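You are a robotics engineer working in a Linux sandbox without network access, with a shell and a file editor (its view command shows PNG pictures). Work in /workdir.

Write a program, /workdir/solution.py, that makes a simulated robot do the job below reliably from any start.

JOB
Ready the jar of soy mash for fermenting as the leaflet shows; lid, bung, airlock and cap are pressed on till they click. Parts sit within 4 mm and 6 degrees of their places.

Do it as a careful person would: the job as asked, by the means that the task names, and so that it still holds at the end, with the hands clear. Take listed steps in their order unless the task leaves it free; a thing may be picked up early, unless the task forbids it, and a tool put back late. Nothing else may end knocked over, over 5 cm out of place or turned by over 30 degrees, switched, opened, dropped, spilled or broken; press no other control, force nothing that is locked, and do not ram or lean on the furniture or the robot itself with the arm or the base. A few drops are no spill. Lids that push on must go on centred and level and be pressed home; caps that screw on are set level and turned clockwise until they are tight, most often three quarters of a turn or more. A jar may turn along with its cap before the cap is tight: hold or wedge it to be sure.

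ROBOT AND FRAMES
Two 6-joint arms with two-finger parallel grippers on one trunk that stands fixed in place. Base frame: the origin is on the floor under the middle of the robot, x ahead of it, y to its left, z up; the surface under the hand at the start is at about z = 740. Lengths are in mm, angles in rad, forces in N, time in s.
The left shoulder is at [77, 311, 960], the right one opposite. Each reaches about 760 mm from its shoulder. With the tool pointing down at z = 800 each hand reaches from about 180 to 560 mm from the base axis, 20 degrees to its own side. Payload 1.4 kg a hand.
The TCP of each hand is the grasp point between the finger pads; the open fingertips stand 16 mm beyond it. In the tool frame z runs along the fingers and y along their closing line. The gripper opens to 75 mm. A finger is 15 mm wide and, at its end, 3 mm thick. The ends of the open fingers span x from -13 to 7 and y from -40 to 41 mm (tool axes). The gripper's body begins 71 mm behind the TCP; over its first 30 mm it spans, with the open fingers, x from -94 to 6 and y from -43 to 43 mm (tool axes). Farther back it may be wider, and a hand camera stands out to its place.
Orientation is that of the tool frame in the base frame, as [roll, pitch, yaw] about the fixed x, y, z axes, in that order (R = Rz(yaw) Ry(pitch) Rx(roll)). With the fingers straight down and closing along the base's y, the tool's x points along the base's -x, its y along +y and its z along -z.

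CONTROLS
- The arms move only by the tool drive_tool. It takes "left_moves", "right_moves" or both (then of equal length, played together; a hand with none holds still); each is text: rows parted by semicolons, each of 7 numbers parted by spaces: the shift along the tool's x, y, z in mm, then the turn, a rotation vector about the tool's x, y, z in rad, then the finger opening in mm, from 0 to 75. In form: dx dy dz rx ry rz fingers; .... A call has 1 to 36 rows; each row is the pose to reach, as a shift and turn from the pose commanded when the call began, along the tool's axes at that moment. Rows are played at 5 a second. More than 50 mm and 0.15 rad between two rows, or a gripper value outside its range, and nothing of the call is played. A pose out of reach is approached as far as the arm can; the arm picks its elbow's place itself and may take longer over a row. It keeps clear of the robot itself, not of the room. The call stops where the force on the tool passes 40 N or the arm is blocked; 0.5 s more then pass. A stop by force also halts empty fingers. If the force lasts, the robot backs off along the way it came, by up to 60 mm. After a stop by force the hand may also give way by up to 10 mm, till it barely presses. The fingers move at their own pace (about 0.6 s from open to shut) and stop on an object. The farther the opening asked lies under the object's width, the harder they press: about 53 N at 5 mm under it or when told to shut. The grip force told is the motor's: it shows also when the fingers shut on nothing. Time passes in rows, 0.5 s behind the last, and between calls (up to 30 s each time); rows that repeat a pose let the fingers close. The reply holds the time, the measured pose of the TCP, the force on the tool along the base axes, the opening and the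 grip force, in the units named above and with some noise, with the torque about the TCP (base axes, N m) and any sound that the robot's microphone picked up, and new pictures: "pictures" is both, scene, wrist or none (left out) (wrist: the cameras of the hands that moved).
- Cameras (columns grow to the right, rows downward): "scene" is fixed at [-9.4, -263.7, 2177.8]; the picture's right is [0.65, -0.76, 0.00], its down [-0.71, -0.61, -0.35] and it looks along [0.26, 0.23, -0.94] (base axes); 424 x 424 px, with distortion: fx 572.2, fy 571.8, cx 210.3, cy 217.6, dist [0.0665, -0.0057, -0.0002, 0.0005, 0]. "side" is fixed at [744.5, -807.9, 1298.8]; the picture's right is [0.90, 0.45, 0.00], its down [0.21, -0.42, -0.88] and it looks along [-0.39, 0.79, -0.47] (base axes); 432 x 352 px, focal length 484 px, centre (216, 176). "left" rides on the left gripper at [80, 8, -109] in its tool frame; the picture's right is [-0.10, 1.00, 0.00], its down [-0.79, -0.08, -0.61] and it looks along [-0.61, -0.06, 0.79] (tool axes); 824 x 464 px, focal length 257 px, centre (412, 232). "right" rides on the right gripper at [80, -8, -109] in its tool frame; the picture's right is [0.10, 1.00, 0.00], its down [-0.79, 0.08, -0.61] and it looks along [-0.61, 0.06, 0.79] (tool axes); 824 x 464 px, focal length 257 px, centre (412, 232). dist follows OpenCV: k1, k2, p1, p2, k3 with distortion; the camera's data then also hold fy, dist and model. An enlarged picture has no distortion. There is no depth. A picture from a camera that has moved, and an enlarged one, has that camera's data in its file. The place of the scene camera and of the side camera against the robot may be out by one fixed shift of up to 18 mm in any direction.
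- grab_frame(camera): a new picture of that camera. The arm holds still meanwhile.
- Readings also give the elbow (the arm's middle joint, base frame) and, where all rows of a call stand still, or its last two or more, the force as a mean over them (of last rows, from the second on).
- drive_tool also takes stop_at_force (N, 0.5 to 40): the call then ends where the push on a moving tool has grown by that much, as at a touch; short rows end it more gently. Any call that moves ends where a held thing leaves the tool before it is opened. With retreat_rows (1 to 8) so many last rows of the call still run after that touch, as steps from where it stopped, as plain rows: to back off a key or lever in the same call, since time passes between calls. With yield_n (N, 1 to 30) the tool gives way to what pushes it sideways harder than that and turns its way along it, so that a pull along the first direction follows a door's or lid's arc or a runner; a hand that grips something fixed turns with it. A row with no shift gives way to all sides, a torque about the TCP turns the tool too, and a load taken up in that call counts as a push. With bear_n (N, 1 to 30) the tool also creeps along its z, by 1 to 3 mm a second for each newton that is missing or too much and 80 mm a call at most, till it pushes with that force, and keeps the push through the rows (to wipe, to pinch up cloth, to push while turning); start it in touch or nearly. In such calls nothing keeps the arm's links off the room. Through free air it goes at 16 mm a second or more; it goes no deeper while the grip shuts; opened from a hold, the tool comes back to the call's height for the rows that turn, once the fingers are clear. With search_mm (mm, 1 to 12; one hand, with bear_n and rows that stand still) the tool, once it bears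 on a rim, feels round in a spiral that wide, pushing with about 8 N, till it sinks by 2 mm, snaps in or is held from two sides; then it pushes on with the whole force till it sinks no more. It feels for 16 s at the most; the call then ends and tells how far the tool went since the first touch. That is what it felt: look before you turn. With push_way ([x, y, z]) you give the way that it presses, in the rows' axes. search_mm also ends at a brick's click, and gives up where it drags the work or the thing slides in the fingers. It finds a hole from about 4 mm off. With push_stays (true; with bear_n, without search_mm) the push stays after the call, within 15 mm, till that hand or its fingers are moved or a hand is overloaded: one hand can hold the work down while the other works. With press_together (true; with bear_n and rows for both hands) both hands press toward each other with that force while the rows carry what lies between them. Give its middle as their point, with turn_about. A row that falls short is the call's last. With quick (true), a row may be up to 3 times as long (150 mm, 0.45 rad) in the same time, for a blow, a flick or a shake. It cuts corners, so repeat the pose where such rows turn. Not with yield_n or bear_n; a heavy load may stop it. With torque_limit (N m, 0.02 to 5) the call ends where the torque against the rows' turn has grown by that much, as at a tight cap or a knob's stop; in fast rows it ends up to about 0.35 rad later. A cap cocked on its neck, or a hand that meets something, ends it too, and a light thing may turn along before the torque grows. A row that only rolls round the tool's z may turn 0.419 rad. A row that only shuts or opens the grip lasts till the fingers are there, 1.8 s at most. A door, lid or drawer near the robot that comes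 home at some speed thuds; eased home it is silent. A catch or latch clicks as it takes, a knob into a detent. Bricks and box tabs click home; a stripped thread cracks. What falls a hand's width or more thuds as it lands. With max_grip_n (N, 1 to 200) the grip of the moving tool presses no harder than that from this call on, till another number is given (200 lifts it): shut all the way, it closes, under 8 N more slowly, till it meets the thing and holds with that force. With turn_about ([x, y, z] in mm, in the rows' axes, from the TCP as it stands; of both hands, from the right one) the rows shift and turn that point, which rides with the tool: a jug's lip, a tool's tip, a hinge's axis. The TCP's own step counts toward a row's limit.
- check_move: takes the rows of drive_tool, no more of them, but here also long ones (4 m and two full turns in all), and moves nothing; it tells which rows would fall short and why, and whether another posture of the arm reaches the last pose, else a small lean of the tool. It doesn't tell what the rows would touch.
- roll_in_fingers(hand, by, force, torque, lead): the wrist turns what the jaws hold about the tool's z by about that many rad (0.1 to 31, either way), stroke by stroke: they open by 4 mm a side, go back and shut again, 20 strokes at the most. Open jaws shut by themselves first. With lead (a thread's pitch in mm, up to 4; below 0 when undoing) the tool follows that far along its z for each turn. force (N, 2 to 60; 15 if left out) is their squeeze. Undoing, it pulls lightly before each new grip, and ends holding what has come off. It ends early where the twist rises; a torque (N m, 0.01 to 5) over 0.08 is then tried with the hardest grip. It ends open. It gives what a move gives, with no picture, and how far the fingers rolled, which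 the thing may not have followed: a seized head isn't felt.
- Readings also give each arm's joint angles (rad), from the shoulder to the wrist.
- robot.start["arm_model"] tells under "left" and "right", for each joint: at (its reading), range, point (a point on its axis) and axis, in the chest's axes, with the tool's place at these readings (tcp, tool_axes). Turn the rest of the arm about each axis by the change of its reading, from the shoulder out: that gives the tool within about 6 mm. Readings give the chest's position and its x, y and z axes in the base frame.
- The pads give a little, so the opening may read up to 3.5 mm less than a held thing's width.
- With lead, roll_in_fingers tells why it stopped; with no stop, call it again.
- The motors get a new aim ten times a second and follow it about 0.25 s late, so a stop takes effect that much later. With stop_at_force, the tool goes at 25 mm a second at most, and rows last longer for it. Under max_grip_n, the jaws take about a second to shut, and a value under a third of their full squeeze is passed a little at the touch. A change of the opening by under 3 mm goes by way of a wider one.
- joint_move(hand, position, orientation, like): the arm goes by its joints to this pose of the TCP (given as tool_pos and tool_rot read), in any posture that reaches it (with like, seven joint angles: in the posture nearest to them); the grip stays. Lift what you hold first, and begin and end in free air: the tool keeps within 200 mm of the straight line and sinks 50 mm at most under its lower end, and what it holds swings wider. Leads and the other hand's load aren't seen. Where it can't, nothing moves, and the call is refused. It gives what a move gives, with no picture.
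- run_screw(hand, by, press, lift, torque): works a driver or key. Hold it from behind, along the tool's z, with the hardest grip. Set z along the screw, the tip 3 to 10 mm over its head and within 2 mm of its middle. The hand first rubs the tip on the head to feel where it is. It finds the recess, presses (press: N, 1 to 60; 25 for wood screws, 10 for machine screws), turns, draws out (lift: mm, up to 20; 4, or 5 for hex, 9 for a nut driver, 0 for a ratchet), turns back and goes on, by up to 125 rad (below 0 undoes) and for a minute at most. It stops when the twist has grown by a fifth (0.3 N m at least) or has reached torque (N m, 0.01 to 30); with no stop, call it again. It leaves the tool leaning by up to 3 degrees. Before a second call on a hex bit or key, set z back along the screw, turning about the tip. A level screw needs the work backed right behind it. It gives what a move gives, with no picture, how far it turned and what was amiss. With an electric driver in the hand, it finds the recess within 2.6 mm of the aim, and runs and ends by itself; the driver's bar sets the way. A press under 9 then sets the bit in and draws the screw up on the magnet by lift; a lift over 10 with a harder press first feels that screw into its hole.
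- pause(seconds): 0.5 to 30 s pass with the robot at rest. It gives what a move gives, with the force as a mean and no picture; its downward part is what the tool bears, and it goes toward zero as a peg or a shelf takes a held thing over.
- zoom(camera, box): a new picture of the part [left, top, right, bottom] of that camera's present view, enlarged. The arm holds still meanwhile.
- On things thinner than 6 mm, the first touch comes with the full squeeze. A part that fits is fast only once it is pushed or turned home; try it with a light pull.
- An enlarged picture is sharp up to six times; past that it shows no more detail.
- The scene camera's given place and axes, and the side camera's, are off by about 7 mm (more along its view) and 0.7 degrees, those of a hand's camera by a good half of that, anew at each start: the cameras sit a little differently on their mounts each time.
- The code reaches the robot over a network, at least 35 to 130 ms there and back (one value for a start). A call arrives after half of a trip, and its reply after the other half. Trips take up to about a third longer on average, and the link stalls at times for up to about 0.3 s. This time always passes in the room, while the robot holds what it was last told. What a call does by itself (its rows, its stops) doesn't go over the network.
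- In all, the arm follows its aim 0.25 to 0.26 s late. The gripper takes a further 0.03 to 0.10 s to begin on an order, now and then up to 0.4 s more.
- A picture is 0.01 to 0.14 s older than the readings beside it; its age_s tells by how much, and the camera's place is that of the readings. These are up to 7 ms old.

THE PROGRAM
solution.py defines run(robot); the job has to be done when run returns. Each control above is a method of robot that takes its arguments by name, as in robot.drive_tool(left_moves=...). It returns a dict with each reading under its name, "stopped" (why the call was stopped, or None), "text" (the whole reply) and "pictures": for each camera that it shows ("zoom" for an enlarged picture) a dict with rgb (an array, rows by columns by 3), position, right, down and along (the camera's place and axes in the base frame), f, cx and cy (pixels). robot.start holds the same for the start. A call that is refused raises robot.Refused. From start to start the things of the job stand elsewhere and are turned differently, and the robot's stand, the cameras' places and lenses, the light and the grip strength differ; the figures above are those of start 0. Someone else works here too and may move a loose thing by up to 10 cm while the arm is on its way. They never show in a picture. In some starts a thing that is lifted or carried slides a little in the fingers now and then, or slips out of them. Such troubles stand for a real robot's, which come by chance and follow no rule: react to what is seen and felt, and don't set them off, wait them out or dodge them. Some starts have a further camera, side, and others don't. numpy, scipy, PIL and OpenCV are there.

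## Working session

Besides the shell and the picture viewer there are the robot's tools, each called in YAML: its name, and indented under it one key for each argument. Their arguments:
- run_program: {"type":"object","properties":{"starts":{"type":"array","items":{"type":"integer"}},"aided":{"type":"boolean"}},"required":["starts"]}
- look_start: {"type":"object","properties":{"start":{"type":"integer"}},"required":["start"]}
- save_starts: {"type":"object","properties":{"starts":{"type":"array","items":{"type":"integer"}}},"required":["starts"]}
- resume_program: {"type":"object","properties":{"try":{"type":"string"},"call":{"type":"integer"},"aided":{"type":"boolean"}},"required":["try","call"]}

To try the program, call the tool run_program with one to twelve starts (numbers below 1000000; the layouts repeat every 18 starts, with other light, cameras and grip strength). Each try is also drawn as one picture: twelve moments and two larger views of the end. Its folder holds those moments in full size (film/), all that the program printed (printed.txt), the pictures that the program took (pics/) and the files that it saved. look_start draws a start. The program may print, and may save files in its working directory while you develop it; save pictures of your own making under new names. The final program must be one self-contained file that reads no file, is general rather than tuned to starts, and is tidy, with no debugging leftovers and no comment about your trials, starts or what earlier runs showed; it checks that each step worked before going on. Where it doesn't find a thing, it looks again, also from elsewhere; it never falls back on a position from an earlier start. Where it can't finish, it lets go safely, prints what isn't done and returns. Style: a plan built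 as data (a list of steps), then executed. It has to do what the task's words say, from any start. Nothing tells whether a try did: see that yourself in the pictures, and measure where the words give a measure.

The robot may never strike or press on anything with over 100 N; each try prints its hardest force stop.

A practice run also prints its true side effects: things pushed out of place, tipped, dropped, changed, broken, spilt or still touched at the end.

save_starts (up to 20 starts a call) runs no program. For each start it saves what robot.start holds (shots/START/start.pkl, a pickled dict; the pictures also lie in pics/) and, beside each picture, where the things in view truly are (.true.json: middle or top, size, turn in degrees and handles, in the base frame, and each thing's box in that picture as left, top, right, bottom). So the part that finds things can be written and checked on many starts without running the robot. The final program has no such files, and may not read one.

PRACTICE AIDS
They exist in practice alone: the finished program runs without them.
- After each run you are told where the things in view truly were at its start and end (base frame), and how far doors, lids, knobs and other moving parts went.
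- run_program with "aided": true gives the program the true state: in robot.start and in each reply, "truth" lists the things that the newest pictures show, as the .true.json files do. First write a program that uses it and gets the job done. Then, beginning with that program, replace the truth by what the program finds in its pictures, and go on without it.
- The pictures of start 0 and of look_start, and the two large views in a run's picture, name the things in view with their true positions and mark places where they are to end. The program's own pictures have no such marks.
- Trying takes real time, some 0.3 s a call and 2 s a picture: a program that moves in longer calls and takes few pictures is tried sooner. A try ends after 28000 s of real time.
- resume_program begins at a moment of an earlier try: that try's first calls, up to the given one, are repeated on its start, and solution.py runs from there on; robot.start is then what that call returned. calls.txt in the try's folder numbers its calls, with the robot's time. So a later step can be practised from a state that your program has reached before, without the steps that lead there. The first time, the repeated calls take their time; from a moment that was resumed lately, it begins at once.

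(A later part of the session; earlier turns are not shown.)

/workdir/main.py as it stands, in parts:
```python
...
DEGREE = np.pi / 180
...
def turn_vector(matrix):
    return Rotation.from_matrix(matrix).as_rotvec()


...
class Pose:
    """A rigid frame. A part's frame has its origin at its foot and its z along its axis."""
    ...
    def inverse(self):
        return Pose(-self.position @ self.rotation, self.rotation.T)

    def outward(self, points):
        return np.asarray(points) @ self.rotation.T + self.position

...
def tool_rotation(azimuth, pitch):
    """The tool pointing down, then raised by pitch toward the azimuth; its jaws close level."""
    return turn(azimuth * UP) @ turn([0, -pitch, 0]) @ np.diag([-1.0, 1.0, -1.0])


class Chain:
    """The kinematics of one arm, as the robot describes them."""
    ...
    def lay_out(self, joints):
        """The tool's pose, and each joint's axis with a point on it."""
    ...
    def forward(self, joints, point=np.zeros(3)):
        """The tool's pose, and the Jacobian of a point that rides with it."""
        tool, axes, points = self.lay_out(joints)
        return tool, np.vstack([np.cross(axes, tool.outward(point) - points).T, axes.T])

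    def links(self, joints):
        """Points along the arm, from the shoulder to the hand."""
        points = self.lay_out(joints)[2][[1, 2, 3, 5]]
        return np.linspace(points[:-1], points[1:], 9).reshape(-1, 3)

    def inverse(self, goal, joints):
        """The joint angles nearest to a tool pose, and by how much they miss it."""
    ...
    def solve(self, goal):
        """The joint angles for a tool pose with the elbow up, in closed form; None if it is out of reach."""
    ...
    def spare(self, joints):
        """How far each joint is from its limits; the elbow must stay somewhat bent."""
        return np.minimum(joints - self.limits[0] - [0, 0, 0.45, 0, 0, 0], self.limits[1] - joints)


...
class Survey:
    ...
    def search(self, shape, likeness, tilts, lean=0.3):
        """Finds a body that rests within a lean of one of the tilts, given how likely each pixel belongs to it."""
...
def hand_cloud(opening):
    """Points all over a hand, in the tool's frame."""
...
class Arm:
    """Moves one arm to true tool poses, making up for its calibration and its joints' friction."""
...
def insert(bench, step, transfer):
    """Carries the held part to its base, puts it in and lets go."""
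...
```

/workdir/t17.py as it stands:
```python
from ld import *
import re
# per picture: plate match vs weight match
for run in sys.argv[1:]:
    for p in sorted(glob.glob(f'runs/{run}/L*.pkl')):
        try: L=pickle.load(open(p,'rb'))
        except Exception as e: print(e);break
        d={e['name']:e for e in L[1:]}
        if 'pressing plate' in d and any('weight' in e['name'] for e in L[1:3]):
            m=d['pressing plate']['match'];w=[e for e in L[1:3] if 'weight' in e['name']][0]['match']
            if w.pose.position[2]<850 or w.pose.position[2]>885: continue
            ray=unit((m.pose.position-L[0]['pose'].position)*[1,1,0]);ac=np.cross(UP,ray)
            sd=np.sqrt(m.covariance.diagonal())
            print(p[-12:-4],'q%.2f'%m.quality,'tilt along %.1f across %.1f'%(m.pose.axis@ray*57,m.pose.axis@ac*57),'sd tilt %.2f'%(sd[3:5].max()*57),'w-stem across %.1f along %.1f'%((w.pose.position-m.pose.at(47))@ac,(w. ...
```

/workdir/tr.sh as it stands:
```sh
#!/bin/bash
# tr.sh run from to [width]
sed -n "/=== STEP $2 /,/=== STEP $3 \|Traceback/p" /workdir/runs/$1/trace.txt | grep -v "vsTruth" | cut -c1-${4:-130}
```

```bash
cd /workdir && ./tr.sh 034_start152 6 9 150 | cut -c1-150 | head -120
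```

```text
[305 664] === STEP 6 airlock real 1316 cpu 210
[305 664] plan airlock right final c0.4 h50 ph36 [ 438. -335.  809.] az-3 p36 -> [ 518. -123.  939.] az24 p36
[307 679] look L078 r airlock q0.89 d[ 0.  0. -0.]; mometer q0.73; gh post q0.96; ow post q0.80
[310 686] settle n=1 [-0.2 -0.8  1.  -0.2 -0.1 -0.1]
[311 687] fingers 0 -> 33.1 tool [ 437.9 -334.   807.5] F [ 0.2 -0.2  0.4]
[312 689] comes_loose True [-0.1 -0.  14.8]
[316 701] look L079 r airlock q0.85 d[ 2.3  0.4 -0.3]; bung q0.92 d[-0.  0. -0.]
[317 701] look L080 l airlock q0.91 d[ 1.1  0.6 -1. ]; bung q0.84 d[ 0.  -0.1 -0.1]; lid q0.82; gh post q0.88; cap q0.92; float q0.83
[317 701]    held-vs-entry [ 3.2 -0.  23.1 -1.  -0.5]
[331 724] settle n=12 [0.7 0.3 0.1 0.6 0.2 0. ]
[332 724] look L081 r airlock q0.87 d[-0.5 -0.  -0.1]; bung q0.91 d[0. 0. 0.]
[333 724] look L082 l airlock q0.84 d[-0.  -0.  -0.3]; bung q0.92 d[-0. -0. -0.]; gh post q0.90; cap q0.95
[333 724]    held-vs-entry [-1.2 -0.3  2.5 -0.9  0.1]
[341 738] settle n=8 [ 0.3  0.2  0.1  1.1  0.1 -0.1]
[342 738] look L083 r airlock q0.86 d[ 0.1 -0.5  0.3]; bung q0.91 d[-0.  0. -0.]
[343 738] look L084 l airlock q0.89 d[ 0.2  0.1 -0.3]; bung q0.92 d[-0. -0. -0.]; gh post q0.92; cap q0.95
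[343 738]    held-vs-entry [ 0.  -0.7  2.9 -0.9 -0.1]
[344 743] dip 8.0 moved [  1.    0.6 -10. ] F [-1.8 -1.2 -0.3]
[345 745] dip 4.8 moved [ 0.5 -0.5 -4.6] F [-2.1 -0.3  2. ]
[345 745] lower True vs seat [-0.2 -1.1  8.1 -1.5  1.5] F [-2.1 -0.3  2. ]
[346 746] fingers 53 -> 52.9 tool [ 516.5 -123.8  939.9] F [1.5 1.5 0.6]
[348 750] fingers 75 -> 74.9 tool [ 517.3 -123.   979.1] F [-1.9  0.4 -0.7]
[349 750] look L085 l airlock q0.82 d[-0.2  0.1 -3.4]; bung q0.55 d[-0.9  2.2 -1.8]; lid q0.78; gh post q0.91; cap q0.95
[350 750] look L086 r airlock q0.87 d[-1.5  3.   0.2]; bung q0.73 d[-0.7  1.7  0.8]
[350 750] CHECK airlock (15.5,) True [-0.5 -0.2  2.9  0.5  0.3]
[351 756] fingers 28 -> 28.3 tool [ 517.1 -122.6  979.6] F [-1.4 -0.9 -0.7]
[354 760] settle n=1 [ 0.4  0.2 -0.5 -0.1 -0.   0.1]
[355 762] CALL drive_tool None ['heard: snap']
[355 762] dip 6.3 moved [ 0.5 -0.1 -1.9] F [-3.5 -0.3  1.5]
[357 765] fingers 75 -> 74.8 tool [ 517.6 -121.3  977.4] F [-0.2 -0.1 -0.5]
[358 765] look L087 l airlock q0.75 d[ 0.5 -1.5  1.9]; bung q0.74 d[ 1.  -2.2  0.7]; lid q0.88; gh post q0.91; cap q0.96
[359 765] look L088 r airlock q0.87 d[ 0.1 -1.6 -0.2]; bung q0.68 d[ 0.4 -1.1 -0.1]
[359 765] CHECK airlock () True [-0.5 -0.2  1.   0.3 -0.3]
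[359 765] === STEP 7 float real 1513 cpu 240
[359 765] plan float right final c0.7 h25 ph36 [ 419. -518.  774.] az-36 p36 -> [ 517. -124.  967.] az24 p36
[362 784] look L089 r float q0.89 d[ 0.1 -0.2  0. ]
[366 792] settle n=2 [-0.3 -0.1  0.4  0.2 -0.1  0. ]
[367 793] fingers 0 -> 20.4 tool [ 419.2 -517.7  773.2] F [ 1.4 -1.4  0.4]
[368 795] comes_loose True [ 0.2  0.2 14.8]
[372 810] look L090 r airlock q0.90 d[ 0.1  0.2 -0.1]; float q0.96 d[ 2.9  1.  -0.8]; bung q0.77
[373 810] look L091 l airlock q0.69 d[ 0.6 -0.  -0.8]; float q0.86 d[ 0.3 -0.1 -0.3]; gh post q0.95; cap q0.92; bung q0.77; ow post q0.92
[373 810]    held-vs-entry [ 2.8 -0.4 23.4 -0.8  0.3]
[380 826] settle n=5 [ 0.1 -0.4  1.3  0.1 -0.1  0.1]
[381 826] look L092 r airlock q0.90 d[-0.   0.   0.1]; float q0.96 d[ 0.2  0.2 -0.3]; bung q0.77
[382 826] look L093 l airlock q0.64 d[-0.2 -0.  -0.1]; float q0.88 d[-0.4 -0.2  0.2]; gh post q0.96; cap q0.95; bung q0.76; ow post q0.94
[382 826]    held-vs-entry [-0.4  0.3  1.6 -0.2 -0. ]
[383 833] dip 8.0 moved [ -0.    0.4 -10.1] F [-2.1 -0.4  0. ]
[384 834] dip 2.4 moved [-0.   0.2 -4.6] F [-3.1 -1.3 -1. ]
[384 834] lower True vs seat [-1.5  0.5 22.7 -0.9  1.7] F [-3.1 -1.3 -1. ]
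[385 835] fingers 40 -> 39.9 tool [ 514.4 -123.1  960. ] F [-3.1 -1.8 -0.8]
[387 838] fingers 75 -> 74.8 tool [ 515.  -123.7  989.8] F [ 0.4  0.4 -0.7]
[388 838] look L094 l airlock q0.80 d[-0.5  0.6 -1. ]; float q0.62 d[-1.  -0.6 -0.1]; gh post q0.96; cap q0.96; bung q0.76; ow post q0.93
[389 838] look L095 r airlock q0.91 d[ 0.9 -0.3  0.7]; float q0.84 d[-0.   0.8  0.6]; bung q0.75
[389 838] CHECK float () True [-1.   0.4  0.8  0.3  0.3]
[389 838] === STEP 8 cap real 1645 cpu 266
[389 838] plan cap right final c1.5 h12 ph36 [ 471. -455.  770.] az-21 p36 -> [ 518. -124.  953.] az24 p36
[391 855] look L096 r cap q0.81 d[ 0.  -0.1  0. ]; gh post q0.97
[394 863] settle n=1 [ 0.7 -0.1  0.8 -0.2 -0.3 -0. ]
[395 865] fingers 0 -> 40.4 tool [ 470.8 -455.4  769.5] F [ 0.  -0.2 -0.1]
[396 867] comes_loose True [ 0.5 -0.2 15.5]
[401 893] look L097 r airlock q0.87 d[-0.4 -0.2  0.4]; cap q0.97 d[ 3.8  1.  -2. ]; bung q0.80; float q0.81
[402 893] look L098 l airlock q0.84 d[ 0.2  0.  -0.3]; cap q0.94 d[-0.8 -0.5  0.3]; bung q0.83; float q0.63
[402 893]    held-vs-entry [ 4.1  1.1 21.4 -0.3 -0.3]
[408 908] settle n=4 [-0.   0.2 -0.   0.3 -0.2 -0. ]
[409 908] look L099 r airlock q0.94 d[-0.  -0.2 -0. ]; cap q0.90 d[0.4 1.1 0.4]; bung q0.77; float q0.84
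[410 908] look L100 l airlock q0.89 d[-0. -0. -0.]; cap q0.92 d[-0.3 -0.2  0.2]; bung q0.81; float q0.64
[410 908]    held-vs-entry [-0.1  0.8  3.7 -0.1  0.1]
[413 917] settle n=3 [-0.1 -0.3 -1.2  0.4 -0.1  0.1]
[414 917] look L101 r airlock q0.94 d[-0.  0.  0.]; cap q0.92 d[ 0.5 -0.2 -0.5]; bung q0.78; float q0.82
[415 917] look L102 l airlock q0.90 d[-0. -0. -0.]; cap q0.92 d[-0.6 -0.3  0.2]; bung q0.81; float q0.66
[415 917]    held-vs-entry [-0.1 -0.3  3.9 -0.4  0.2]
[416 924] dip 8.0 moved [  0.2   0.8 -11.7] F [-2.8 -0.5 -0.5]
[416 924] lower True vs seat [-0.4  0.3  2.  -0.9  1.5] F [-2.8 -0.5 -0.5]
[417 925] fingers 60 -> 60.4 tool [ 514.7 -124.6  951.3] F [-1.6 -0.5 -1.6]
[419 928] fingers 75 -> 75.0 tool [ 515.5 -125.4  980.3] F [-1.  0.  0.]
[420 928] look L103 l airlock q0.64 d[-0.  0.  0.]; cap q0.94 d[ 0.4  0.2 -1. ]; bung q0.82
[421 928] look L104 r airlock q0.72 d[-3.7 -1.8 -5.8]; cap q0.83 d[0.  0.  0.1]; bung q0.76
[422 928] look L105 r airlock q0.74 d[-2.3 -1.3  1.9]; cap q0.91 d[2.8 1.5 6.3]; bung q0.75
[423 928] look L106 l airlock q0.69 d[ 6.1  3.4 -6.2]; cap q0.96 d[ 1.1  0.8 -0.8]; lid q0.79; bung q0.82
[423 928] CHECK cap (5.5,) False [ 0.3  0.2 11.6  0.   0.3]
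[423 928] plan cap right final c1.1 h12 ph36 [ 518. -123.  950.] az23 p36 -> [ 518. -123.  943.] az24 p36
[425 945] look L107 r cap q0.82 d[-0.  0.  0.]
[428 952] settle n=1 [-0.4 -0.   0.8 -0.  -0.1  0.1]
[429 953] fingers 0 -> 40.6 tool [ 518.4 -122.8  948.9] F [-1.7 -1.2  0.3]
[430 955] comes_loose True [ 0.8  0.8 14.4]
[434 961] look L108 r airlock q0.87 d[3.6 1.8 7.2]; cap q0.96 d[ 1.4  1.8 -0.9]; bung q0.76; float q0.82
[435 961] look L109 l airlock q0.84 d[-3.7 -1.9  3.5]; cap q0.93 d[-1.6 -0.8  0.9]; lid q0.82; bung q0.85; float q0.64
[435 961]    held-vs-entry [ 0.3  0.5 14.5 -0.2 -0.4]
[442 979] settle n=5 [-0.4  0.1 -0.   0.7  0.2  0.4]
[443 979] look L110 r airlock q0.85 d[-0.1  0.1  0. ]; cap q0.94 d[ 1.1 -1.3 -0.2]; bung q0.79; float q0.85
[444 979] look L111 l airlock q0.90 d[-0.  0. -0.]; cap q0.91 d[-0.8 -0.4  0.3]; bung q0.83; float q0.63
[444 979]    held-vs-entry [ 0.6 -1.9  3.1 -0.9 -0.1]
[445 987] settle n=1 [-0.3  0.1 -0.4  0.4  0.  -0.4]
[446 987] look L112 r airlock q0.87 d[-0.1 -0.   0. ]; cap q0.95 d[ 0.3  0.4 -0.3]; bung q0.75; float q0.82
[447 987] look L113 l airlock q0.88 d[ 0.  0. -0.]; cap q0.95 d[-0.4 -0.2  0.2]; bung q0.83; float q0.62
[447 987]    held-vs-entry [ 0.1  0.1  3.3 -0.4 -0. ]
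[448 994] dip 8.0 moved [ -0.1  -0.4 -10.3] F [-1.7 -0.2  0.2]
[448 994] lower True vs seat [-0.4 -0.6  2.8 -1.   1.1] F [-1.7 -0.2  0.2]
[449 995] fingers 61 -> 60.3 tool [ 518.3 -122.9  951.2] F [-1.7 -0.7 -0.4]
[451 999] fingers 75 -> 75.0 tool [ 518.3 -122.8  979.4] F [-1.3 -0.4 -0.3]
[452 999] look L114 l airlock q0.67 d[-0.  0.  0.]; cap q0.95 d[ 0.3 -0.2 -1.1]; bung q0.82
[453 999] look L115 r airlock q0.67 d[-3.3 -1.6 -6. ]; cap q0.83 d[-0.2  0.1  0.1]; bung q0.76
[454 999] look L116 r airlock q0.68 d[ 1.1  0.6 -1.1]; cap q0.86 d[2.9 1.5 5.5]; bung q0.75
[455 999] look L117 l cap q0.96 d[ 0.5  0.3 -0.5]; lid q0.81; bung q0.85
[455 999] CHECK cap (5.5,) True [ 2.3  1.2  8.  -0.   0.4]
[456 1013] fingers 0 -> 0.0 tool [ 518.7 -123.   979.7] F [-0.4  0.5  0.2]
[458 1016] settle n=0 [ 0.  -0.1 -1.4 -0.1  0.1 -0. ]
[459 1018] dip 12.5 moved [ 1.3  0.  -2.5] F [-2.9 -1.   3.5]
[460 1022] press 4 moved [-0.4  0.6  0.6] F [-0.2  0.5  0.4] clicked False
[461 1026] press 7 moved [-0.2  0.5 -0. ] F [-2.  -0.9 -0.1] clicked False
[462 1031] CALL drive_tool None ['heard: snap']
[462 1031] press 11 moved [ 0.1  0.1 -1. ] F [ 0.6 -0.8  0. ] clicked True
[464 1034] fingers 75 -> 74.4 tool [ 520.  -120.7  981.5] F [-2.4 -1.6 -2.1]
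[465 1034] look L118 l cap q0.95 d[2.9 1.1 6.6]; lid q0.88; bung q0.85
[466 1034] look L119 r airlock q0.77 d[ 2.5  1.1 -2.7]; cap q0.82 d[-0.5  0.2  0.2]; bung q0.75
[467 1034] look L120 r cap q0.84 d[3.5 1.9 8.6]; bung q0.74
[468 1034] look L121 l cap q0.95 d[-1.2 -0.7  0.9]; lid q0.83; bung q0.85
[468 1034] CHECK cap () False [ 2.3  1.2  9.6 -0.1  0.5]
[468 1034] plan cap right final c1.1 h12 ph36 [ 517. -123.  949.] az21 p36 -> [ 515. -124.  944.] az24 p36
[470 1054] look L122 r cap q0.83 d[-0.  0.  0.]
```

```bash
cd /workdir && python3 t17.py 034_start151 034_start154 034_start144 2>&1 | head -90
```

```text
151/L018 q0.87 tilt along -0.7 across 0.1 sd tilt 0.58 w-stem across -0.5 along -2.1 foot-across -0.4 z 805.5
151/L019 q0.83 tilt along -0.2 across 0.1 sd tilt 0.24 w-stem across 3.3 along 0.8 foot-across 3.4 z 804.2
151/L020 q0.89 tilt along -0.5 across 0.1 sd tilt 0.40 w-stem across 0.5 along 0.8 foot-across 0.6 z 805.4
151/L021 q0.75 tilt along -0.2 across 0.0 sd tilt 0.18 w-stem across 0.7 along 3.9 foot-across 0.7 z 804.1
151/L022 q0.88 tilt along -0.5 across 0.1 sd tilt 0.45 w-stem across 0.4 along 0.7 foot-across 0.5 z 805.2
151/L023 q0.74 tilt along -0.2 across 0.0 sd tilt 0.17 w-stem across 0.7 along 3.6 foot-across 0.7 z 804.1
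151/L029 q0.90 tilt along -0.4 across 0.0 sd tilt 0.41 w-stem across 1.3 along 0.9 foot-across 1.3 z 805.3
151/L030 q0.73 tilt along 3.3 across -0.1 sd tilt 3.09 w-stem across 1.5 along -2.8 foot-across 1.5 z 804.5
151/L031 q0.81 tilt along 2.1 across 0.2 sd tilt 1.94 w-stem across 6.5 along 3.6 foot-across 6.6 z 805.2
151/L032 q0.70 tilt along 3.4 across -0.0 sd tilt 3.19 w-stem across 0.1 along 5.1 foot-across 0.1 z 804.6
151/L033 q0.82 tilt along 2.1 across 0.1 sd tilt 1.86 w-stem across 5.7 along 2.6 foot-across 5.8 z 805.0
151/L034 q0.70 tilt along 3.3 across -0.0 sd tilt 3.14 w-stem across 1.4 along 5.1 foot-across 1.4 z 804.7
151/L035 q0.89 tilt along -0.5 across -0.0 sd tilt 0.45 w-stem across 6.8 along 7.0 foot-across 6.8 z 804.5
151/L036 q0.73 tilt along 3.3 across -0.0 sd tilt 3.10 w-stem across 0.1 along 5.8 foot-across 0.1 z 804.5
151/L037 q0.80 tilt along 2.0 across 0.0 sd tilt 1.75 w-stem across 6.3 along 5.0 foot-across 6.4 z 805.2
151/L038 q0.67 tilt along 3.4 across 0.1 sd tilt 3.15 w-stem across -0.9 along 4.9 foot-across -0.8 z 804.5
151/L039 q0.82 tilt along 2.1 across 0.0 sd tilt 1.84 w-stem across 6.8 along 4.1 foot-across 6.8 z 805.4
151/L040 q0.67 tilt along 3.4 across 0.1 sd tilt 3.13 w-stem across 0.3 along 5.9 foot-across 0.3 z 804.3
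151/L041 q0.85 tilt along 2.0 across 0.1 sd tilt 1.79 w-stem across 7.0 along 3.7 foot-across 7.0 z 805.4
151/L042 q0.71 tilt along 3.3 across 0.0 sd tilt 3.09 w-stem across 1.2 along 6.6 foot-across 1.2 z 804.5
151/L043 q0.82 tilt along 2.0 across 0.1 sd tilt 1.75 w-stem across 6.4 along 3.6 foot-across 6.5 z 805.4
151/L044 q0.72 tilt along 3.3 across 0.0 sd tilt 3.07 w-stem across 0.3 along 4.9 foot-across 0.3 z 804.3
151/L045 q0.82 tilt along 2.0 across 0.0 sd tilt 1.73 w-stem across 5.9 along 4.5 foot-across 5.9 z 805.2
151/L046 q0.72 tilt along 3.3 across 0.1 sd tilt 3.07 w-stem across -0.5 along 5.7 foot-across -0.4 z 804.2
151/L047 q0.88 tilt along -0.5 across -0.0 sd tilt 0.43 w-stem across 8.4 along 7.3 foot-across 8.4 z 804.9
151/L048 q0.71 tilt along 3.3 across 0.1 sd tilt 3.09 w-stem across 0.8 along 7.0 foot-across 0.9 z 804.1
151/L049 q0.88 tilt along -0.4 across 0.1 sd tilt 0.31 w-stem across 6.9 along 7.7 foot-across 7.0 z 805.1
151/L050 q0.70 tilt along 3.3 across 0.1 sd tilt 3.08 w-stem across -0.1 along 5.9 foot-across -0.0 z 803.9
151/L051 q0.90 tilt along -0.4 across 0.1 sd tilt 0.32 w-stem across 6.7 along 9.0 foot-across 6.8 z 804.9
151/L052 q0.79 tilt along -0.2 across 0.1 sd tilt 0.25 w-stem across -0.8 along 13.1 foot-across -0.7 z 804.1
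151/L053 q0.82 tilt along 2.0 across 0.1 sd tilt 1.83 w-stem across -1.6 along -1.4 foot-across -1.5 z 805.0
151/L054 q0.74 tilt along -0.2 across 0.1 sd tilt 0.22 w-stem across -1.1 along 0.7 foot-across -1.0 z 804.0
151/L055 q0.80 tilt along 2.1 across -0.0 sd tilt 1.83 w-stem across 1.6 along -1.3 foot-across 1.6 z 805.4
151/L056 q0.74 tilt along -0.2 across 0.1 sd tilt 0.24 w-stem across 1.0 along 4.5 foot-across 1.1 z 804.0
151/L057 q0.80 tilt along 2.0 across -0.0 sd tilt 1.80 w-stem across -0.2 along -1.0 foot-across -0.2 z 805.3
151/L058 q0.75 tilt along -0.1 across 0.2 sd tilt 0.19 w-stem across -0.3 along 1.8 foot-across -0.2 z 804.0
154/L020 q0.84 tilt along -0.8 across 0.2 sd tilt 0.68 w-stem across 0.2 along 2.0 foot-across 0.4 z 806.6
154/L021 q0.64 tilt along 2.2 across 0.3 sd tilt 2.23 w-stem across -0.3 along -1.5 foot-across -0.0 z 807.4
154/L022 q0.78 tilt along 1.5 across 0.3 sd tilt 1.43 w-stem across 5.0 along -5.0 foot-across 5.3 z 806.2
154/L023 q0.64 tilt along 2.2 across -0.2 sd tilt 2.17 w-stem across -0.3 along 2.9 foot-across -0.4 z 806.4
154/L024 q0.80 tilt along 1.4 across 0.4 sd tilt 1.32 w-stem across 4.2 along -4.5 foot-across 4.5 z 806.1
154/L025 q0.63 tilt along 2.1 across -0.2 sd tilt 2.08 w-stem across -0.2 along 1.2 foot-across -0.3 z 805.4
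154/L026 q0.83 tilt along 1.3 across 0.3 sd tilt 1.23 w-stem across 3.9 along -6.2 foot-across 4.2 z 806.4
154/L027 q0.71 tilt along -0.3 across -0.1 sd tilt 0.31 w-stem across 1.7 along 9.0 foot-across 1.6 z 805.8
154/L028 q0.86 tilt along -0.6 across 0.2 sd tilt 0.56 w-stem across -0.4 along 2.2 foot-across -0.3 z 805.5
154/L029 q0.67 tilt along -0.3 across -0.1 sd tilt 0.30 w-stem across 0.0 along 1.7 foot-across -0.1 z 805.7
154/L033 q0.86 tilt along -0.6 across 0.4 sd tilt 0.66 w-stem across -1.5 along 3.9 foot-across -1.2 z 805.6
154/L034 q0.72 tilt along 3.2 across -0.1 sd tilt 3.19 w-stem across -0.6 along -4.0 foot-across -0.7 z 806.1
154/L035 q0.70 tilt along 1.5 across 0.9 sd tilt 1.74 w-stem across 3.9 along -4.6 foot-across 4.6 z 806.3
154/L036 q0.71 tilt along 3.3 across -0.2 sd tilt 3.28 w-stem across 0.5 along 4.1 foot-across 0.4 z 806.0
154/L037 q0.70 tilt along 1.4 across 1.0 sd tilt 1.72 w-stem across 4.8 along -4.5 foot-across 5.6 z 806.6
154/L038 q0.73 tilt along 3.3 across -0.1 sd tilt 3.34 w-stem across 0.1 along 4.6 foot-across 0.0 z 805.8
154/L039 q0.68 tilt along 1.1 across 1.2 sd tilt 1.66 w-stem across 4.7 along -5.3 foot-across 5.7 z 806.9
154/L040 q0.69 tilt along 3.2 across -0.3 sd tilt 3.08 w-stem across 1.0 along 6.8 foot-across 0.8 z 806.6
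154/L041 q0.69 tilt along 1.6 across 0.9 sd tilt 1.80 w-stem across 3.9 along -3.3 foot-across 4.6 z 806.3
154/L042 q0.72 tilt along 3.3 across -0.1 sd tilt 3.32 w-stem across -0.4 along 3.3 foot-across -0.5 z 806.0
154/L043 q0.67 tilt along 1.1 across 1.1 sd tilt 1.21 w-stem across 3.7 along -3.6 foot-across 4.6 z 806.6
154/L044 q0.64 tilt along 3.3 across -0.2 sd tilt 3.24 w-stem across 0.2 along 4.4 foot-across 0.1 z 806.6
154/L045 q0.87 tilt along -0.6 across 0.3 sd tilt 0.60 w-stem across 1.7 along -0.7 foot-across 2.0 z 805.3
154/L046 q0.69 tilt along 3.3 across -0.1 sd tilt 3.32 w-stem across 1.1 along 1.4 foot-across 1.0 z 806.2
154/L047 q0.69 tilt along 1.5 across 0.8 sd tilt 1.68 w-stem across 3.5 along -2.9 foot-across 4.1 z 806.4
154/L048 q0.68 tilt along 3.3 across -0.1 sd tilt 3.35 w-stem across -0.2 along 2.9 foot-across -0.4 z 806.2
144/L020 q0.88 tilt along -0.6 across 0.2 sd tilt 0.56 w-stem across -0.0 along 1.3 foot-across 0.1 z 806.8
144/L021 q0.51 tilt along -1.4 across -1.0 sd tilt 1.25 w-stem across 0.5 along 8.5 foot-across -0.3 z 807.7
144/L022 q0.78 tilt along 1.9 across 0.2 sd tilt 1.55 w-stem across -3.0 along -3.0 foot-across -2.8 z 806.3
144/L023 q0.56 tilt along -1.6 across -0.6 sd tilt 1.51 w-stem across -0.6 along 6.2 foot-across -1.1 z 808.4
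144/L024 q0.62 tilt along 1.2 across -1.5 sd tilt 1.96 w-stem across -2.5 along -3.2 foot-across -3.7 z 808.6
144/L025 q0.54 tilt along -1.7 across -0.6 sd tilt 1.54 w-stem across 0.8 along 4.3 foot-across 0.3 z 808.1
144/L026 q0.63 tilt along 1.1 across -1.6 sd tilt 1.92 w-stem across -3.8 along -2.9 foot-across -5.1 z 808.4
144/L027 q0.52 tilt along -1.7 across -0.5 sd tilt 1.55 w-stem across -0.4 along 3.6 foot-across -0.8 z 807.9
144/L028 q0.65 tilt along 1.5 across -2.0 sd tilt 2.44 w-stem across -0.6 along -1.0 foot-across -2.3 z 809.5
144/L029 q0.80 tilt along -0.1 across -0.3 sd tilt 0.36 w-stem across 1.1 along -1.1 foot-across 0.8 z 806.2
144/L030 q0.83 tilt along 1.8 across 0.3 sd tilt 1.53 w-stem across -0.3 along -1.3 foot-across -0.1 z 806.2
144/L031 q0.73 tilt along -0.1 across -0.3 sd tilt 0.32 w-stem across -0.4 along 1.5 foot-across -0.6 z 805.9
144/L032 q0.83 tilt along 1.8 across 0.2 sd tilt 1.51 w-stem across 0.6 along -0.1 foot-across 0.8 z 806.3
144/L033 q0.75 tilt along -0.1 across -0.3 sd tilt 0.32 w-stem across -0.5 along 2.9 foot-across -0.8 z 805.8
144/L037 q0.90 tilt along -0.2 across 0.2 sd tilt 0.37 w-stem across -1.2 along 2.8 foot-across -1.0 z 805.5
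144/L038 q0.82 tilt along 0.1 across -0.2 sd tilt 0.24 w-stem across -1.3 along 4.6 foot-across -1.5 z 805.7
144/L039 q0.82 tilt along 2.1 across 0.4 sd tilt 1.86 w-stem across 1.1 along -1.0 foot-across 1.5 z 805.7
144/L040 q0.73 tilt along 0.1 across -0.2 sd tilt 0.18 w-stem across 0.6 along 3.1 foot-across 0.5 z 805.7
144/L041 q0.82 tilt along 2.0 across 0.2 sd tilt 1.63 w-stem across -0.2 along -1.6 foot-across -0.1 z 806.1
144/L042 q0.71 tilt along 0.1 across -0.2 sd tilt 0.18 w-stem across 0.1 along 1.5 foot-across 0.0 z 805.7
```

```bash
cd /workdir && grep -h "body" runs/034_start15*/trace.txt runs/034_start145/trace.txt | head -3 | cut -c1-600; cat dev_solution.py; cat > probe.py <<'EOF'
import sys;sys.path.insert(0,'/workdir')
import pickle,numpy as np
from main import *
def run(robot):
    rng=np.random.default_rng(1);out=[]
    for side,o in (('left',1),('right',-1)):
        arm=Arm(robot,side);n=0
        while n<260:
            p=np.array([rng.uniform(180,420),o*rng.uniform(-260,330),rng.uniform(755,960)])
            g=Pose(p,tool_rotation(o*rng.uniform(-120,60)*DEGREE,rng.uniform(0,70)*DEGREE))
            j=arm.chain.solve(g)
            if j is None or arm.chain.spare(j).min()<0.08: continue
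            L=arm.chain.links(j)
            if min(L[9:,0].min(),p[0])>230: continue
            n+=1
            via=arm.chain.solve(Pose([400,o*200,960],tool_rotation(-o*.4,.4)))
            path=list(np.linspace(arm.joints,via,5)[1:])+list(np.linspace(via,j,31)[1:])
            steps=[arm.reading.inverse()*arm.chain.forward(q)[0] for q in path]
            rows='; '.join(' '.join('%.4f'%x for x in np.r_[s.position,turn_vector(s.rotation),75]) for s in steps)
            try: t=robot.check_move(**{side+'_moves':rows})['text']
            except robot.Refused as e: t='REFUSED '+str(e)
            out.append((side,np.array(path),t))
            if n<4: print(t[:500])
    pickle.dump((out,robot.start['arm_model'],robot.start['chest position']),open('probe.pkl','wb'))
EOF
cp probe.py solution.py
```

```text
[554 1272] CALL drive_tool None ["left hand out of reach, approached as far as the arm can: row 36 (row 36: the arm would meet the robot's body; short by 4.0 mm and 0.0 rad)"]
[570 1333] CALL drive_tool None ["left hand out of reach, approached as far as the arm can: row 7 (row 7: the arm would meet the robot's body; short by 5.0 mm and 0.0 rad)"]
[586 1390] CALL drive_tool None ["left hand out of reach, approached as far as the arm can: row 7 (row 7: the arm would meet the robot's body; short by 4.0 mm and 0.0 rad)"]
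import sys,os
os.environ['OMP_NUM_THREADS']='1'
sys.path.insert(0,'/workdir')
import hooks
def run(robot): hooks.go(robot)
```

run_program:
  starts: [154]
  aided: true

```text
start 154: the program ran to its end; ended at 89 s after 520 calls; force stops 0; side effects: none; picture: runs/035_start154/film.png
truly, at the start (base frame, mm): mash jar middle [519.0, 40.0, 800.0], turned 64.0 degrees; pressing plate middle [611.0, 422.0, 769.0], turned 101.0 degrees; stoneware weight middle [423.0, 385.0, 758.0], turned -90.0 degrees; stoneware weight middle [423.0, 295.0, 758.0], turned -90.0 degrees; sealing ring middle [518.0, 215.0, 754.0], turned -90.0 degrees; airlock float middle [397.0, -361.0, 754.0], turned 150.0 degrees; dial thermometer middle [231.0, -136.0, 774.0], turned -81.0 degrees; jar lid middle [503.0, -126.0, 765.0], turned -87.0 degrees; bored bung middle [383.0, -116.0, 761.0], turned -173.0 degrees; airlock middle [461.0, -325.0, 783.0], turned -82.0 degrees; airlock cap middle [372.0, -287.0, 755.0], turned -20.0 degrees; weight board middle [483.0, 290.0, 745.0], turned -90.0 degrees; airlock board middle [469.0, -207.0, 765.0], turned -87.0 degrees
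truly, at the end (base frame, mm): mash jar middle [519.0, 40.0, 800.0], turned 64.0 degrees; pressing plate middle [611.0, 422.0, 769.0], turned 101.0 degrees; stoneware weight middle [423.0, 385.0, 758.0], turned -90.0 degrees; stoneware weight middle [423.0, 295.0, 758.0], turned -90.0 degrees; sealing ring middle [518.0, 215.0, 754.0], turned -90.0 degrees; airlock float middle [397.0, -361.0, 754.0], turned 150.0 degrees; dial thermometer middle [231.0, -136.0, 774.0], turned -81.0 degrees; jar lid middle [503.0, -126.0, 765.0], turned -87.0 degrees; bored bung middle [383.0, -116.0, 761.0], turned -173.0 degrees; airlock middle [461.0, -325.0, 783.0], turned -82.0 degrees; airlock cap middle [372.0, -287.0, 755.0], turned -20.0 degrees; weight board middle [483.0, 290.0, 745.0], turned -90.0 degrees; airlock board middle [469.0, -207.0, 765.0], turned -87.0 degrees
every row is in reach
every row is in reach
every row is in reach
every row is in reach
every row is in reach
every row is in reach
```

```bash
cd /workdir && cp dev_solution.py solution.py && cat > t19.py <<'EOF'
import pickle,re,collections,numpy as np
from main import *
np.set_printoptions(precision=0,suppress=True,linewidth=200)
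out,model,chest=pickle.load(open('runs/035_start154/probe.pkl','rb'))
ch={s:Chain({'arm_model':model,'chest position':chest},s) for s in('left','right')}
print(collections.Counter(re.sub(r'[\d.]+','N',t)[:110] for _,_,t in out).most_common(8))
k=0
for side,path,t in out:
    if 'body' in t:
        k+=1
        if k<3: print(t[:500])
        r=int(re.search(r'rows? (\d+)',t).group(1))
        tool,ax,pts=ch[side].lay_out(path[r-1])
        print(side[0],r,'tool',tool.position,'el',pts[2],'j4',pts[3],'j5',pts[4],'j6',pts[5],'q',np.round(path[r-1]*57))
        if k>45:break
print(ch['left'].points,ch['left'].limits*57)
EOF
python3 t19.py
```

```text
[('every row is in reach', 447), ("right hand would fall short: row N (row N: the arm would meet the robot's body; short by N mm and N rad; no cl", 9), ("left hand would fall short: row N (row N: the arm would meet the robot's body; short by N mm and N rad; no cle", 8), ("left hand would fall short: row N, N, N, N (row N: the arm would meet the robot's body; short by N mm and N ra", 6), ("left hand would fall short: row N, N (row N: the arm would meet the robot's body; short by N mm and N rad; no ", 6), ("right hand would fall short: row N, N (row N: the arm would meet the robot's body; short by N mm and N rad; no", 6), ("right hand would fall short: row N, N, N, N, N (row N: the arm would meet the robot's body; short by N mm and ", 5), ("left hand would fall short: row N, N, N (row N: the arm would meet the robot's body; short by N mm and N rad; ", 4)]
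left hand would fall short: row 31, 32, 33, 34 (row 31: the arm would meet the robot's body; short by 11.0 mm and 0.017 rad; no clear posture reaches the last pose from here)
l 31 tool [219. 220. 805.] el [   8.  323. 1212.] j4 [ 181.  247. 1046.] j5 [238. 222. 990.] j6 [213. 227. 943.] q [ 24. -17. 161.  15.  80. -24.]
left hand would fall short: row 32, 33, 34 (row 32: the arm would meet the robot's body; short by 12.0 mm and 0.052 rad; no clear posture reaches the last pose from here)
l 32 tool [217.  31. 806.] el [  97.  251. 1221.] j4 [ 199.  116. 1034.] j5 [241.  60. 987.] j6 [219.  68. 939.] q [ 53.   9. 142.   0.  69. -33.]
l 34 tool [274. 315. 883.] el [ -75.  291. 1173.] j4 [ 166.  307. 1103.] j5 [ 242.  312. 1067.] j6 [ 231.  311. 1015.] q [ -4. -36. 155.  23.  90.   1.]
l 23 tool [252. 278. 936.] el [ -77.  330. 1169.] j4 [ 169.  276. 1165.] j5 [ 239.  262. 1120.] j6 [ 223.  271. 1070.] q [ 12. -37. 141.  46.  99.  13.]
l 33 tool [218. -43. 780.] el [ 125.  152. 1183.] j4 [ 203.  -29. 1025.] j5 [225. -77. 960.] j6 [220. -44. 919.] q [ 66.  32. 109.  27. 104.  52.]
l 28 tool [295. -44. 811.] el [ 140.  132. 1165.] j4 [ 236.  -68. 1044.] j5 [ 256. -109.  974.] j6 [258. -66. 942.] q [ 64.  39.  93.  43. 125.  70.]
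l 34 tool [212. -32. 825.] el [ 112.  142. 1180.] j4 [ 182.  -71. 1064.] j5 [190. -95. 984.] j6 [191. -47. 960.] q [ 71.  33.  97.  59. 117. 111.]
l 30 tool [224. 111. 784.] el [ 112.  230. 1215.] j4 [ 213.   95. 1028.] j5 [242.  57. 959.] j6 [218.  84. 919.] q [ 53.  15. 136.  22.  86. -43.]
l 33 tool [231. 109. 799.] el [  70.  291. 1224.] j4 [ 188.  188. 1026.] j5 [242. 142. 981.] j6 [221. 145. 932.] q [ 41.  -1. 156.  -5.  72. -28.]
l 32 tool [235. 275. 798.] el [  14.  309. 1215.] j4 [ 190.  275. 1038.] j5 [252. 263. 982.] j6 [228. 273. 936.] q [ 11. -15. 162.  12.  98.  23.]
l 30 tool [256. -34. 797.] el [ 130.  162. 1187.] j4 [ 223.  -21. 1039.] j5 [248. -69. 975.] j6 [244. -36. 934.] q [ 63.  31. 108.  28. 110.  55.]
l 27 tool [303. -79. 842.] el [ 120.  148. 1182.] j4 [ 200.  -55. 1055.] j5 [ 225. -116. 1003.] j6 [237. -84. 963.] q [ 68.  33. 100.  22. 131.  45.]
l 31 tool [269. 161. 795.] el [  82.  285. 1224.] j4 [ 218.  194. 1032.] j5 [274. 156. 981.] j6 [256. 169. 933.] q [ 34.   1. 151.   2.  90.   2.]
l 25 tool [286.  28. 816.] el [ 109.  223. 1214.] j4 [ 208.   67. 1042.] j5 [246.   9. 995.] j6 [246.  33. 948.] q [ 57.  16. 130.   6. 112.  29.]
l 29 tool [206. 198. 820.] el [  44.  325. 1219.] j4 [ 147.  166. 1052.] j5 [172. 129. 982.] j6 [170. 171. 950.] q [ 57. -11. 155.  30. 126.  73.]
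l 34 tool [ 190. -196.  861.] el [ 116.   86. 1130.] j4 [ 179. -157. 1102.] j5 [ 195. -217. 1046.] j6 [ 189. -193. 1000.] q [75. 50. 60. 50. 90.  1.]
l 25 tool [221. 275. 948.] el [ -49.  403. 1162.] j4 [ 135.  230. 1164.] j5 [ 177.  190. 1104.] j6 [ 171.  229. 1069.] q [ 43. -40. 143.  61. 134.  51.]
l 30 tool [205. 109. 820.] el [  88.  267. 1223.] j4 [ 214.  116. 1065.] j5 [239.  86. 991.] j6 [219. 121. 956.] q [ 50.   5. 137.  38. 100.  92.]
l 33 tool [260. 316. 865.] el [ -40.  348. 1189.] j4 [ 159.  252. 1068.] j5 [ 218.  223. 1015.] j6 [206. 259. 978.] q [ 26. -30. 161.  24. 138.  58.]
l 31 tool [249. 223. 894.] el [ -37.  337. 1193.] j4 [ 191.  249. 1130.] j5 [ 254.  225. 1080.] j6 [ 234.  231. 1031.] q [ 21. -28. 145.  36.  87.  -6.]
l 32 tool [300. 142. 810.] el [  95.  269. 1223.] j4 [ 226.  152. 1042.] j5 [275. 109. 989.] j6 [267. 136. 944.] q [ 41.   6. 143.   8. 114.  43.]
l 34 tool [ 242. -189.  762.] el [ 152.   57. 1071.] j4 [ 238. -171. 1006.] j5 [ 257. -221.  942.] j6 [ 240. -195.  900.] q [ 69.  65.  53.  49.  79. -41.]
l 34 tool [ 288. -173.  769.] el [ 110.   52. 1085.] j4 [ 152. -157.  950.] j5 [ 164. -216.  892.] j6 [ 188. -178.  864.] q [ 78.  61.  74.  26. 152.  70.]
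l 34 tool [ 257. -126.  796.] el [ 138.  118. 1155.] j4 [ 225.  -86. 1035.] j5 [ 249. -144.  980.] j6 [ 247. -118.  933.] q [ 67.  42.  89.  27. 102.  29.]
l 31 tool [223.  47. 778.] el [ 130.  177. 1194.] j4 [ 221.   19. 1020.] j5 [243. -20. 949.] j6 [224.  12. 911.] q [ 60.  27. 119.  29.  88. -25.]
l 30 tool [238. -27. 840.] el [ 105.  143. 1182.] j4 [ 166.  -71. 1064.] j5 [ 175. -102.  986.] j6 [187. -55. 964.] q [ 74.  33.  98.  53. 133.  87.]
l 29 tool [317. -83. 798.] el [ 140.   77. 1110.] j4 [ 217. -137. 1002.] j5 [ 229. -171.  926.] j6 [ 243. -123.  908.] q [ 70.  55.  74.  54. 145.  81.]
l 23 tool [313.  52. 802.] el [ 132.  191. 1200.] j4 [ 234.   36. 1029.] j5 [266. -12. 968.] j6 [267.  25. 930.] q [ 56.  25. 121.  18. 126.  46.]
l 28 tool [ 306. -142.  816.] el [ 145.   92. 1127.] j4 [ 235. -130. 1047.] j5 [ 257. -183.  987.] j6 [ 264. -148.  948.] q [ 67.  51.  71.  42. 123.  55.]
l 34 tool [ 183. -139.  878.] el [  64.  148. 1189.] j4 [  69.  -75. 1071.] j5 [  71. -142. 1021.] j6 [  99. -115.  985.] q [ 88.  30. 101.  23. 143.  59.]
l 32 tool [288.  82. 779.] el [ 117.  241. 1216.] j4 [202. 153. 996.] j5 [255.  98. 961.] j6 [251. 108. 909.] q [ 46.  14. 150. -22.  96.   7.]
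l 33 tool [308.   9. 807.] el [ 118.  197. 1205.] j4 [168. 108. 974.] j5 [208.  35. 961.] j6 [225.  44. 911.] q [ 60.  22. 147. -43. 121.  20.]
l 34 tool [215. 213. 800.] el [  34.  315. 1219.] j4 [ 192.  227. 1043.] j5 [243. 198. 984.] j6 [219. 211. 938.] q [ 29. -11. 158.  15.  88.  -5.]
l 31 tool [213. 319. 850.] el [ -14.  221. 1190.] j4 [ 135.  381. 1065.] j5 [166. 414. 994.] j6 [160. 368. 968.] q [-47. -29. 162.  42.  40. -79.]
l 33 tool [ 217. -219.  771.] el [ 139.   47. 1059.] j4 [ 212. -190. 1014.] j5 [ 230. -246.  954.] j6 [ 217. -220.  909.] q [ 72.  68.  46.  49.  82. -24.]
l 22 tool [287. 106. 811.] el [  94.  263. 1222.] j4 [ 212.  133. 1041.] j5 [258.  82. 993.] j6 [253. 105. 945.] q [ 48.   6. 142.   4. 109.  24.]
l 31 tool [209.  95. 813.] el [  85.  273. 1223.] j4 [ 211.  133. 1055.] j5 [247.  94. 991.] j6 [216. 108. 951.] q [ 48.   4. 141.  23.  68. -59.]
l 33 tool [ 213. -102.  822.] el [ 114.  173. 1196.] j4 [ 195.  -16. 1050.] j5 [ 224.  -82. 1006.] j6 [211. -70. 956.] q [ 66.  26. 112.  10.  79. -17.]
l 27 tool [ 295. -106.  796.] el [ 121.  139. 1176.] j4 [174.  -4. 975.] j5 [203. -81. 955.] j6 [219. -71. 906.] q [ 69.  35. 121. -25. 121.  17.]
r 28 tool [306. 136. 811.] el [ 146.  -86. 1119.] j4 [ 235.  137. 1042.] j5 [255. 187. 977.] j6 [262. 148. 941.] q [ 68.  53.  68.  46. 125.  61.]
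r 30 tool [318.   2. 786.] el [ 140. -115. 1152.] j4 [215.  59. 986.] j5 [230.  93. 910.] j6 [242.  45. 893.] q [ 66.  43. 101.  37. 147.  82.]
r 33 tool [211. -80. 769.] el [ 190. -236. 1193.] j4 [ 210. -226.  941.] j5 [ 272. -195.  895.] j6 [ 234. -179.  862.] q [ 26.  28. 160. -37.  27. -57.]
r 32 tool [298.  18. 838.] el [ 142. -119. 1154.] j4 [ 238.   93. 1057.] j5 [247. 112. 975.] j6 [251.  61. 961.] q [ 65.  42.  83.  67. 134. 104.]
r 32 tool [279. 213. 814.] el [ 119. -104. 1149.] j4 [173.  79. 984.] j5 [197. 159. 972.] j6 [213. 156. 921.] q [ 73.  44. 100. -18. 116.  16.]
r 34 tool [205. 189. 780.] el [ 138.  -49. 1064.] j4 [ 212.  189. 1026.] j5 [223. 223. 950.] j6 [217. 182. 917.] q [ 72.  66.  46.  70. 102. 102.]
r 30 tool [ 225. -300.  784.] el [  58. -300. 1223.] j4 [ 219. -292. 1029.] j5 [ 264. -289.  959.] j6 [ 227. -284.  921.] q [  3.  -5. 158.  21.  78. -71.]
[[  60.  300.  919.]
 [  76.  312.  960.]
 [  95.  324. 1223.]
 [ 301.  470. 1230.]
 [ 334.  493. 1156.]
 [ 301.  470. 1120.]] [[-147.  -88.    2.  -88.    2. -117.]
 [ 172.  117.  174.   88.  177.  117.]]
```

```bash
cd /workdir && cat > t20.py <<'EOF'
import pickle,re,collections,numpy as np
from main import *
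np.set_printoptions(precision=0,suppress=True,linewidth=200)
out,model,chest=pickle.load(open('runs/035_start154/probe.pkl','rb'))
ch={s:Chain({'arm_model':model,'chest position':chest},s) for s in('left','right')}
cloud=hand_cloud(75);free=[];hit=[]
for side,path,t in out:
    m=re.search(r'row (\d+)',t);r=int(m.group(1)) if m else 99
    if m and 'body' not in t: continue
    for i,q in enumerate(path):
        if i<4 or i>=r: continue
        tool=ch[side].lay_out(q)[0];P=np.vstack([tool.outward(cloud),ch[side].links(q)[13:]])*[1,1 if side=='left' else -1,1]
        (hit if i==r-1 else free).append(P)
free=np.array(free);hit=np.array(hit);print(free.shape,hit.shape)
pickle.dump((free,hit),open('/tmp/fh.pkl','wb'))
# min x of free points by z band and y band
F=free[:,:len(cloud)].reshape(-1,3)
print('   y:',np.arange(-300,450,50))
for z in range(740,1140,25):
    row=[]
    for y in range(-300,450,50):
        s=F[(F[:,2]>=z)&(F[:,2]<z+25)&(F[:,1]>=y)&(F[:,1]<y+50),0];row.append(s.min() if len(s) else 999)
    print(z,np.array(row))
EOF
python3 t20.py
```

```text
(15276, 398, 3) (73, 398, 3)
   y: [-300 -250 -200 -150 -100  -50    0   50  100  150  200  250  300  350  400]
740 [207. 185. 138. 149. 192. 199. 207. 179. 195. 202. 184. 222. 202. 198. 189.]
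765 [202. 181. 151. 160. 174. 162. 186. 161. 174. 187. 198. 189. 187. 196. 198.]
790 [195. 177. 161. 158. 162. 161. 172. 148. 168. 178. 190. 178. 169. 191. 212.]
815 [185. 160. 159. 154. 170. 173. 168. 159. 162. 155. 168. 167. 165. 179. 203.]
840 [161. 139. 107.  57.  62. 101. 110.  77.  78.  72. 116. 111. 107.  89. 101.]
865 [123. 105.  57.  34.  40.  59.  56.  55.  59.  57. 101. 101. 107.  99.  73.]
890 [118.  67.  65.  49.  55.  39.  36.  73.  63.  69.  83. 101. 102.  89.  90.]
915 [147.  84.  75.  63.  67.  54.  51.  84.  56.  77.  90. 113. 119. 109. 104.]
940 [143. 108.  69.  74.  80.  74.  67.  65.  57.  59.  83. 118. 101. 113. 128.]
965 [138.  79.  86.  54.  65.  87.  68.  75.  66.  65.  67. 116. 109. 101. 125.]
990 [105.  56.  64.  14.  25.  36.  51.  18.  11.  23.  71.  99.  86.  73.  97.]
1015 [157.  11. -35. -26. -15.  -4.  17. -20. -36. -23.  64.  87.  96.  49.  73.]
1040 [160.  80. -15.  -8.   2.  13.  29. -11. -30. -15.  -0.  92.  99.  60.  45.]
1065 [157.  37.  42.  48.  20.  13.   6.  17.   2.   8.  31.  55.  77.  73.  80.]
1090 [222.  58.  -9.   6.  23.  34.  33.  -1. -11.   2.  49.  71.  87.  72.  96.]
1115 [999.  97.  34.  48.  69.  62.  47.  30.   2.  17.  54.  89.  95. 118. 104.]
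```

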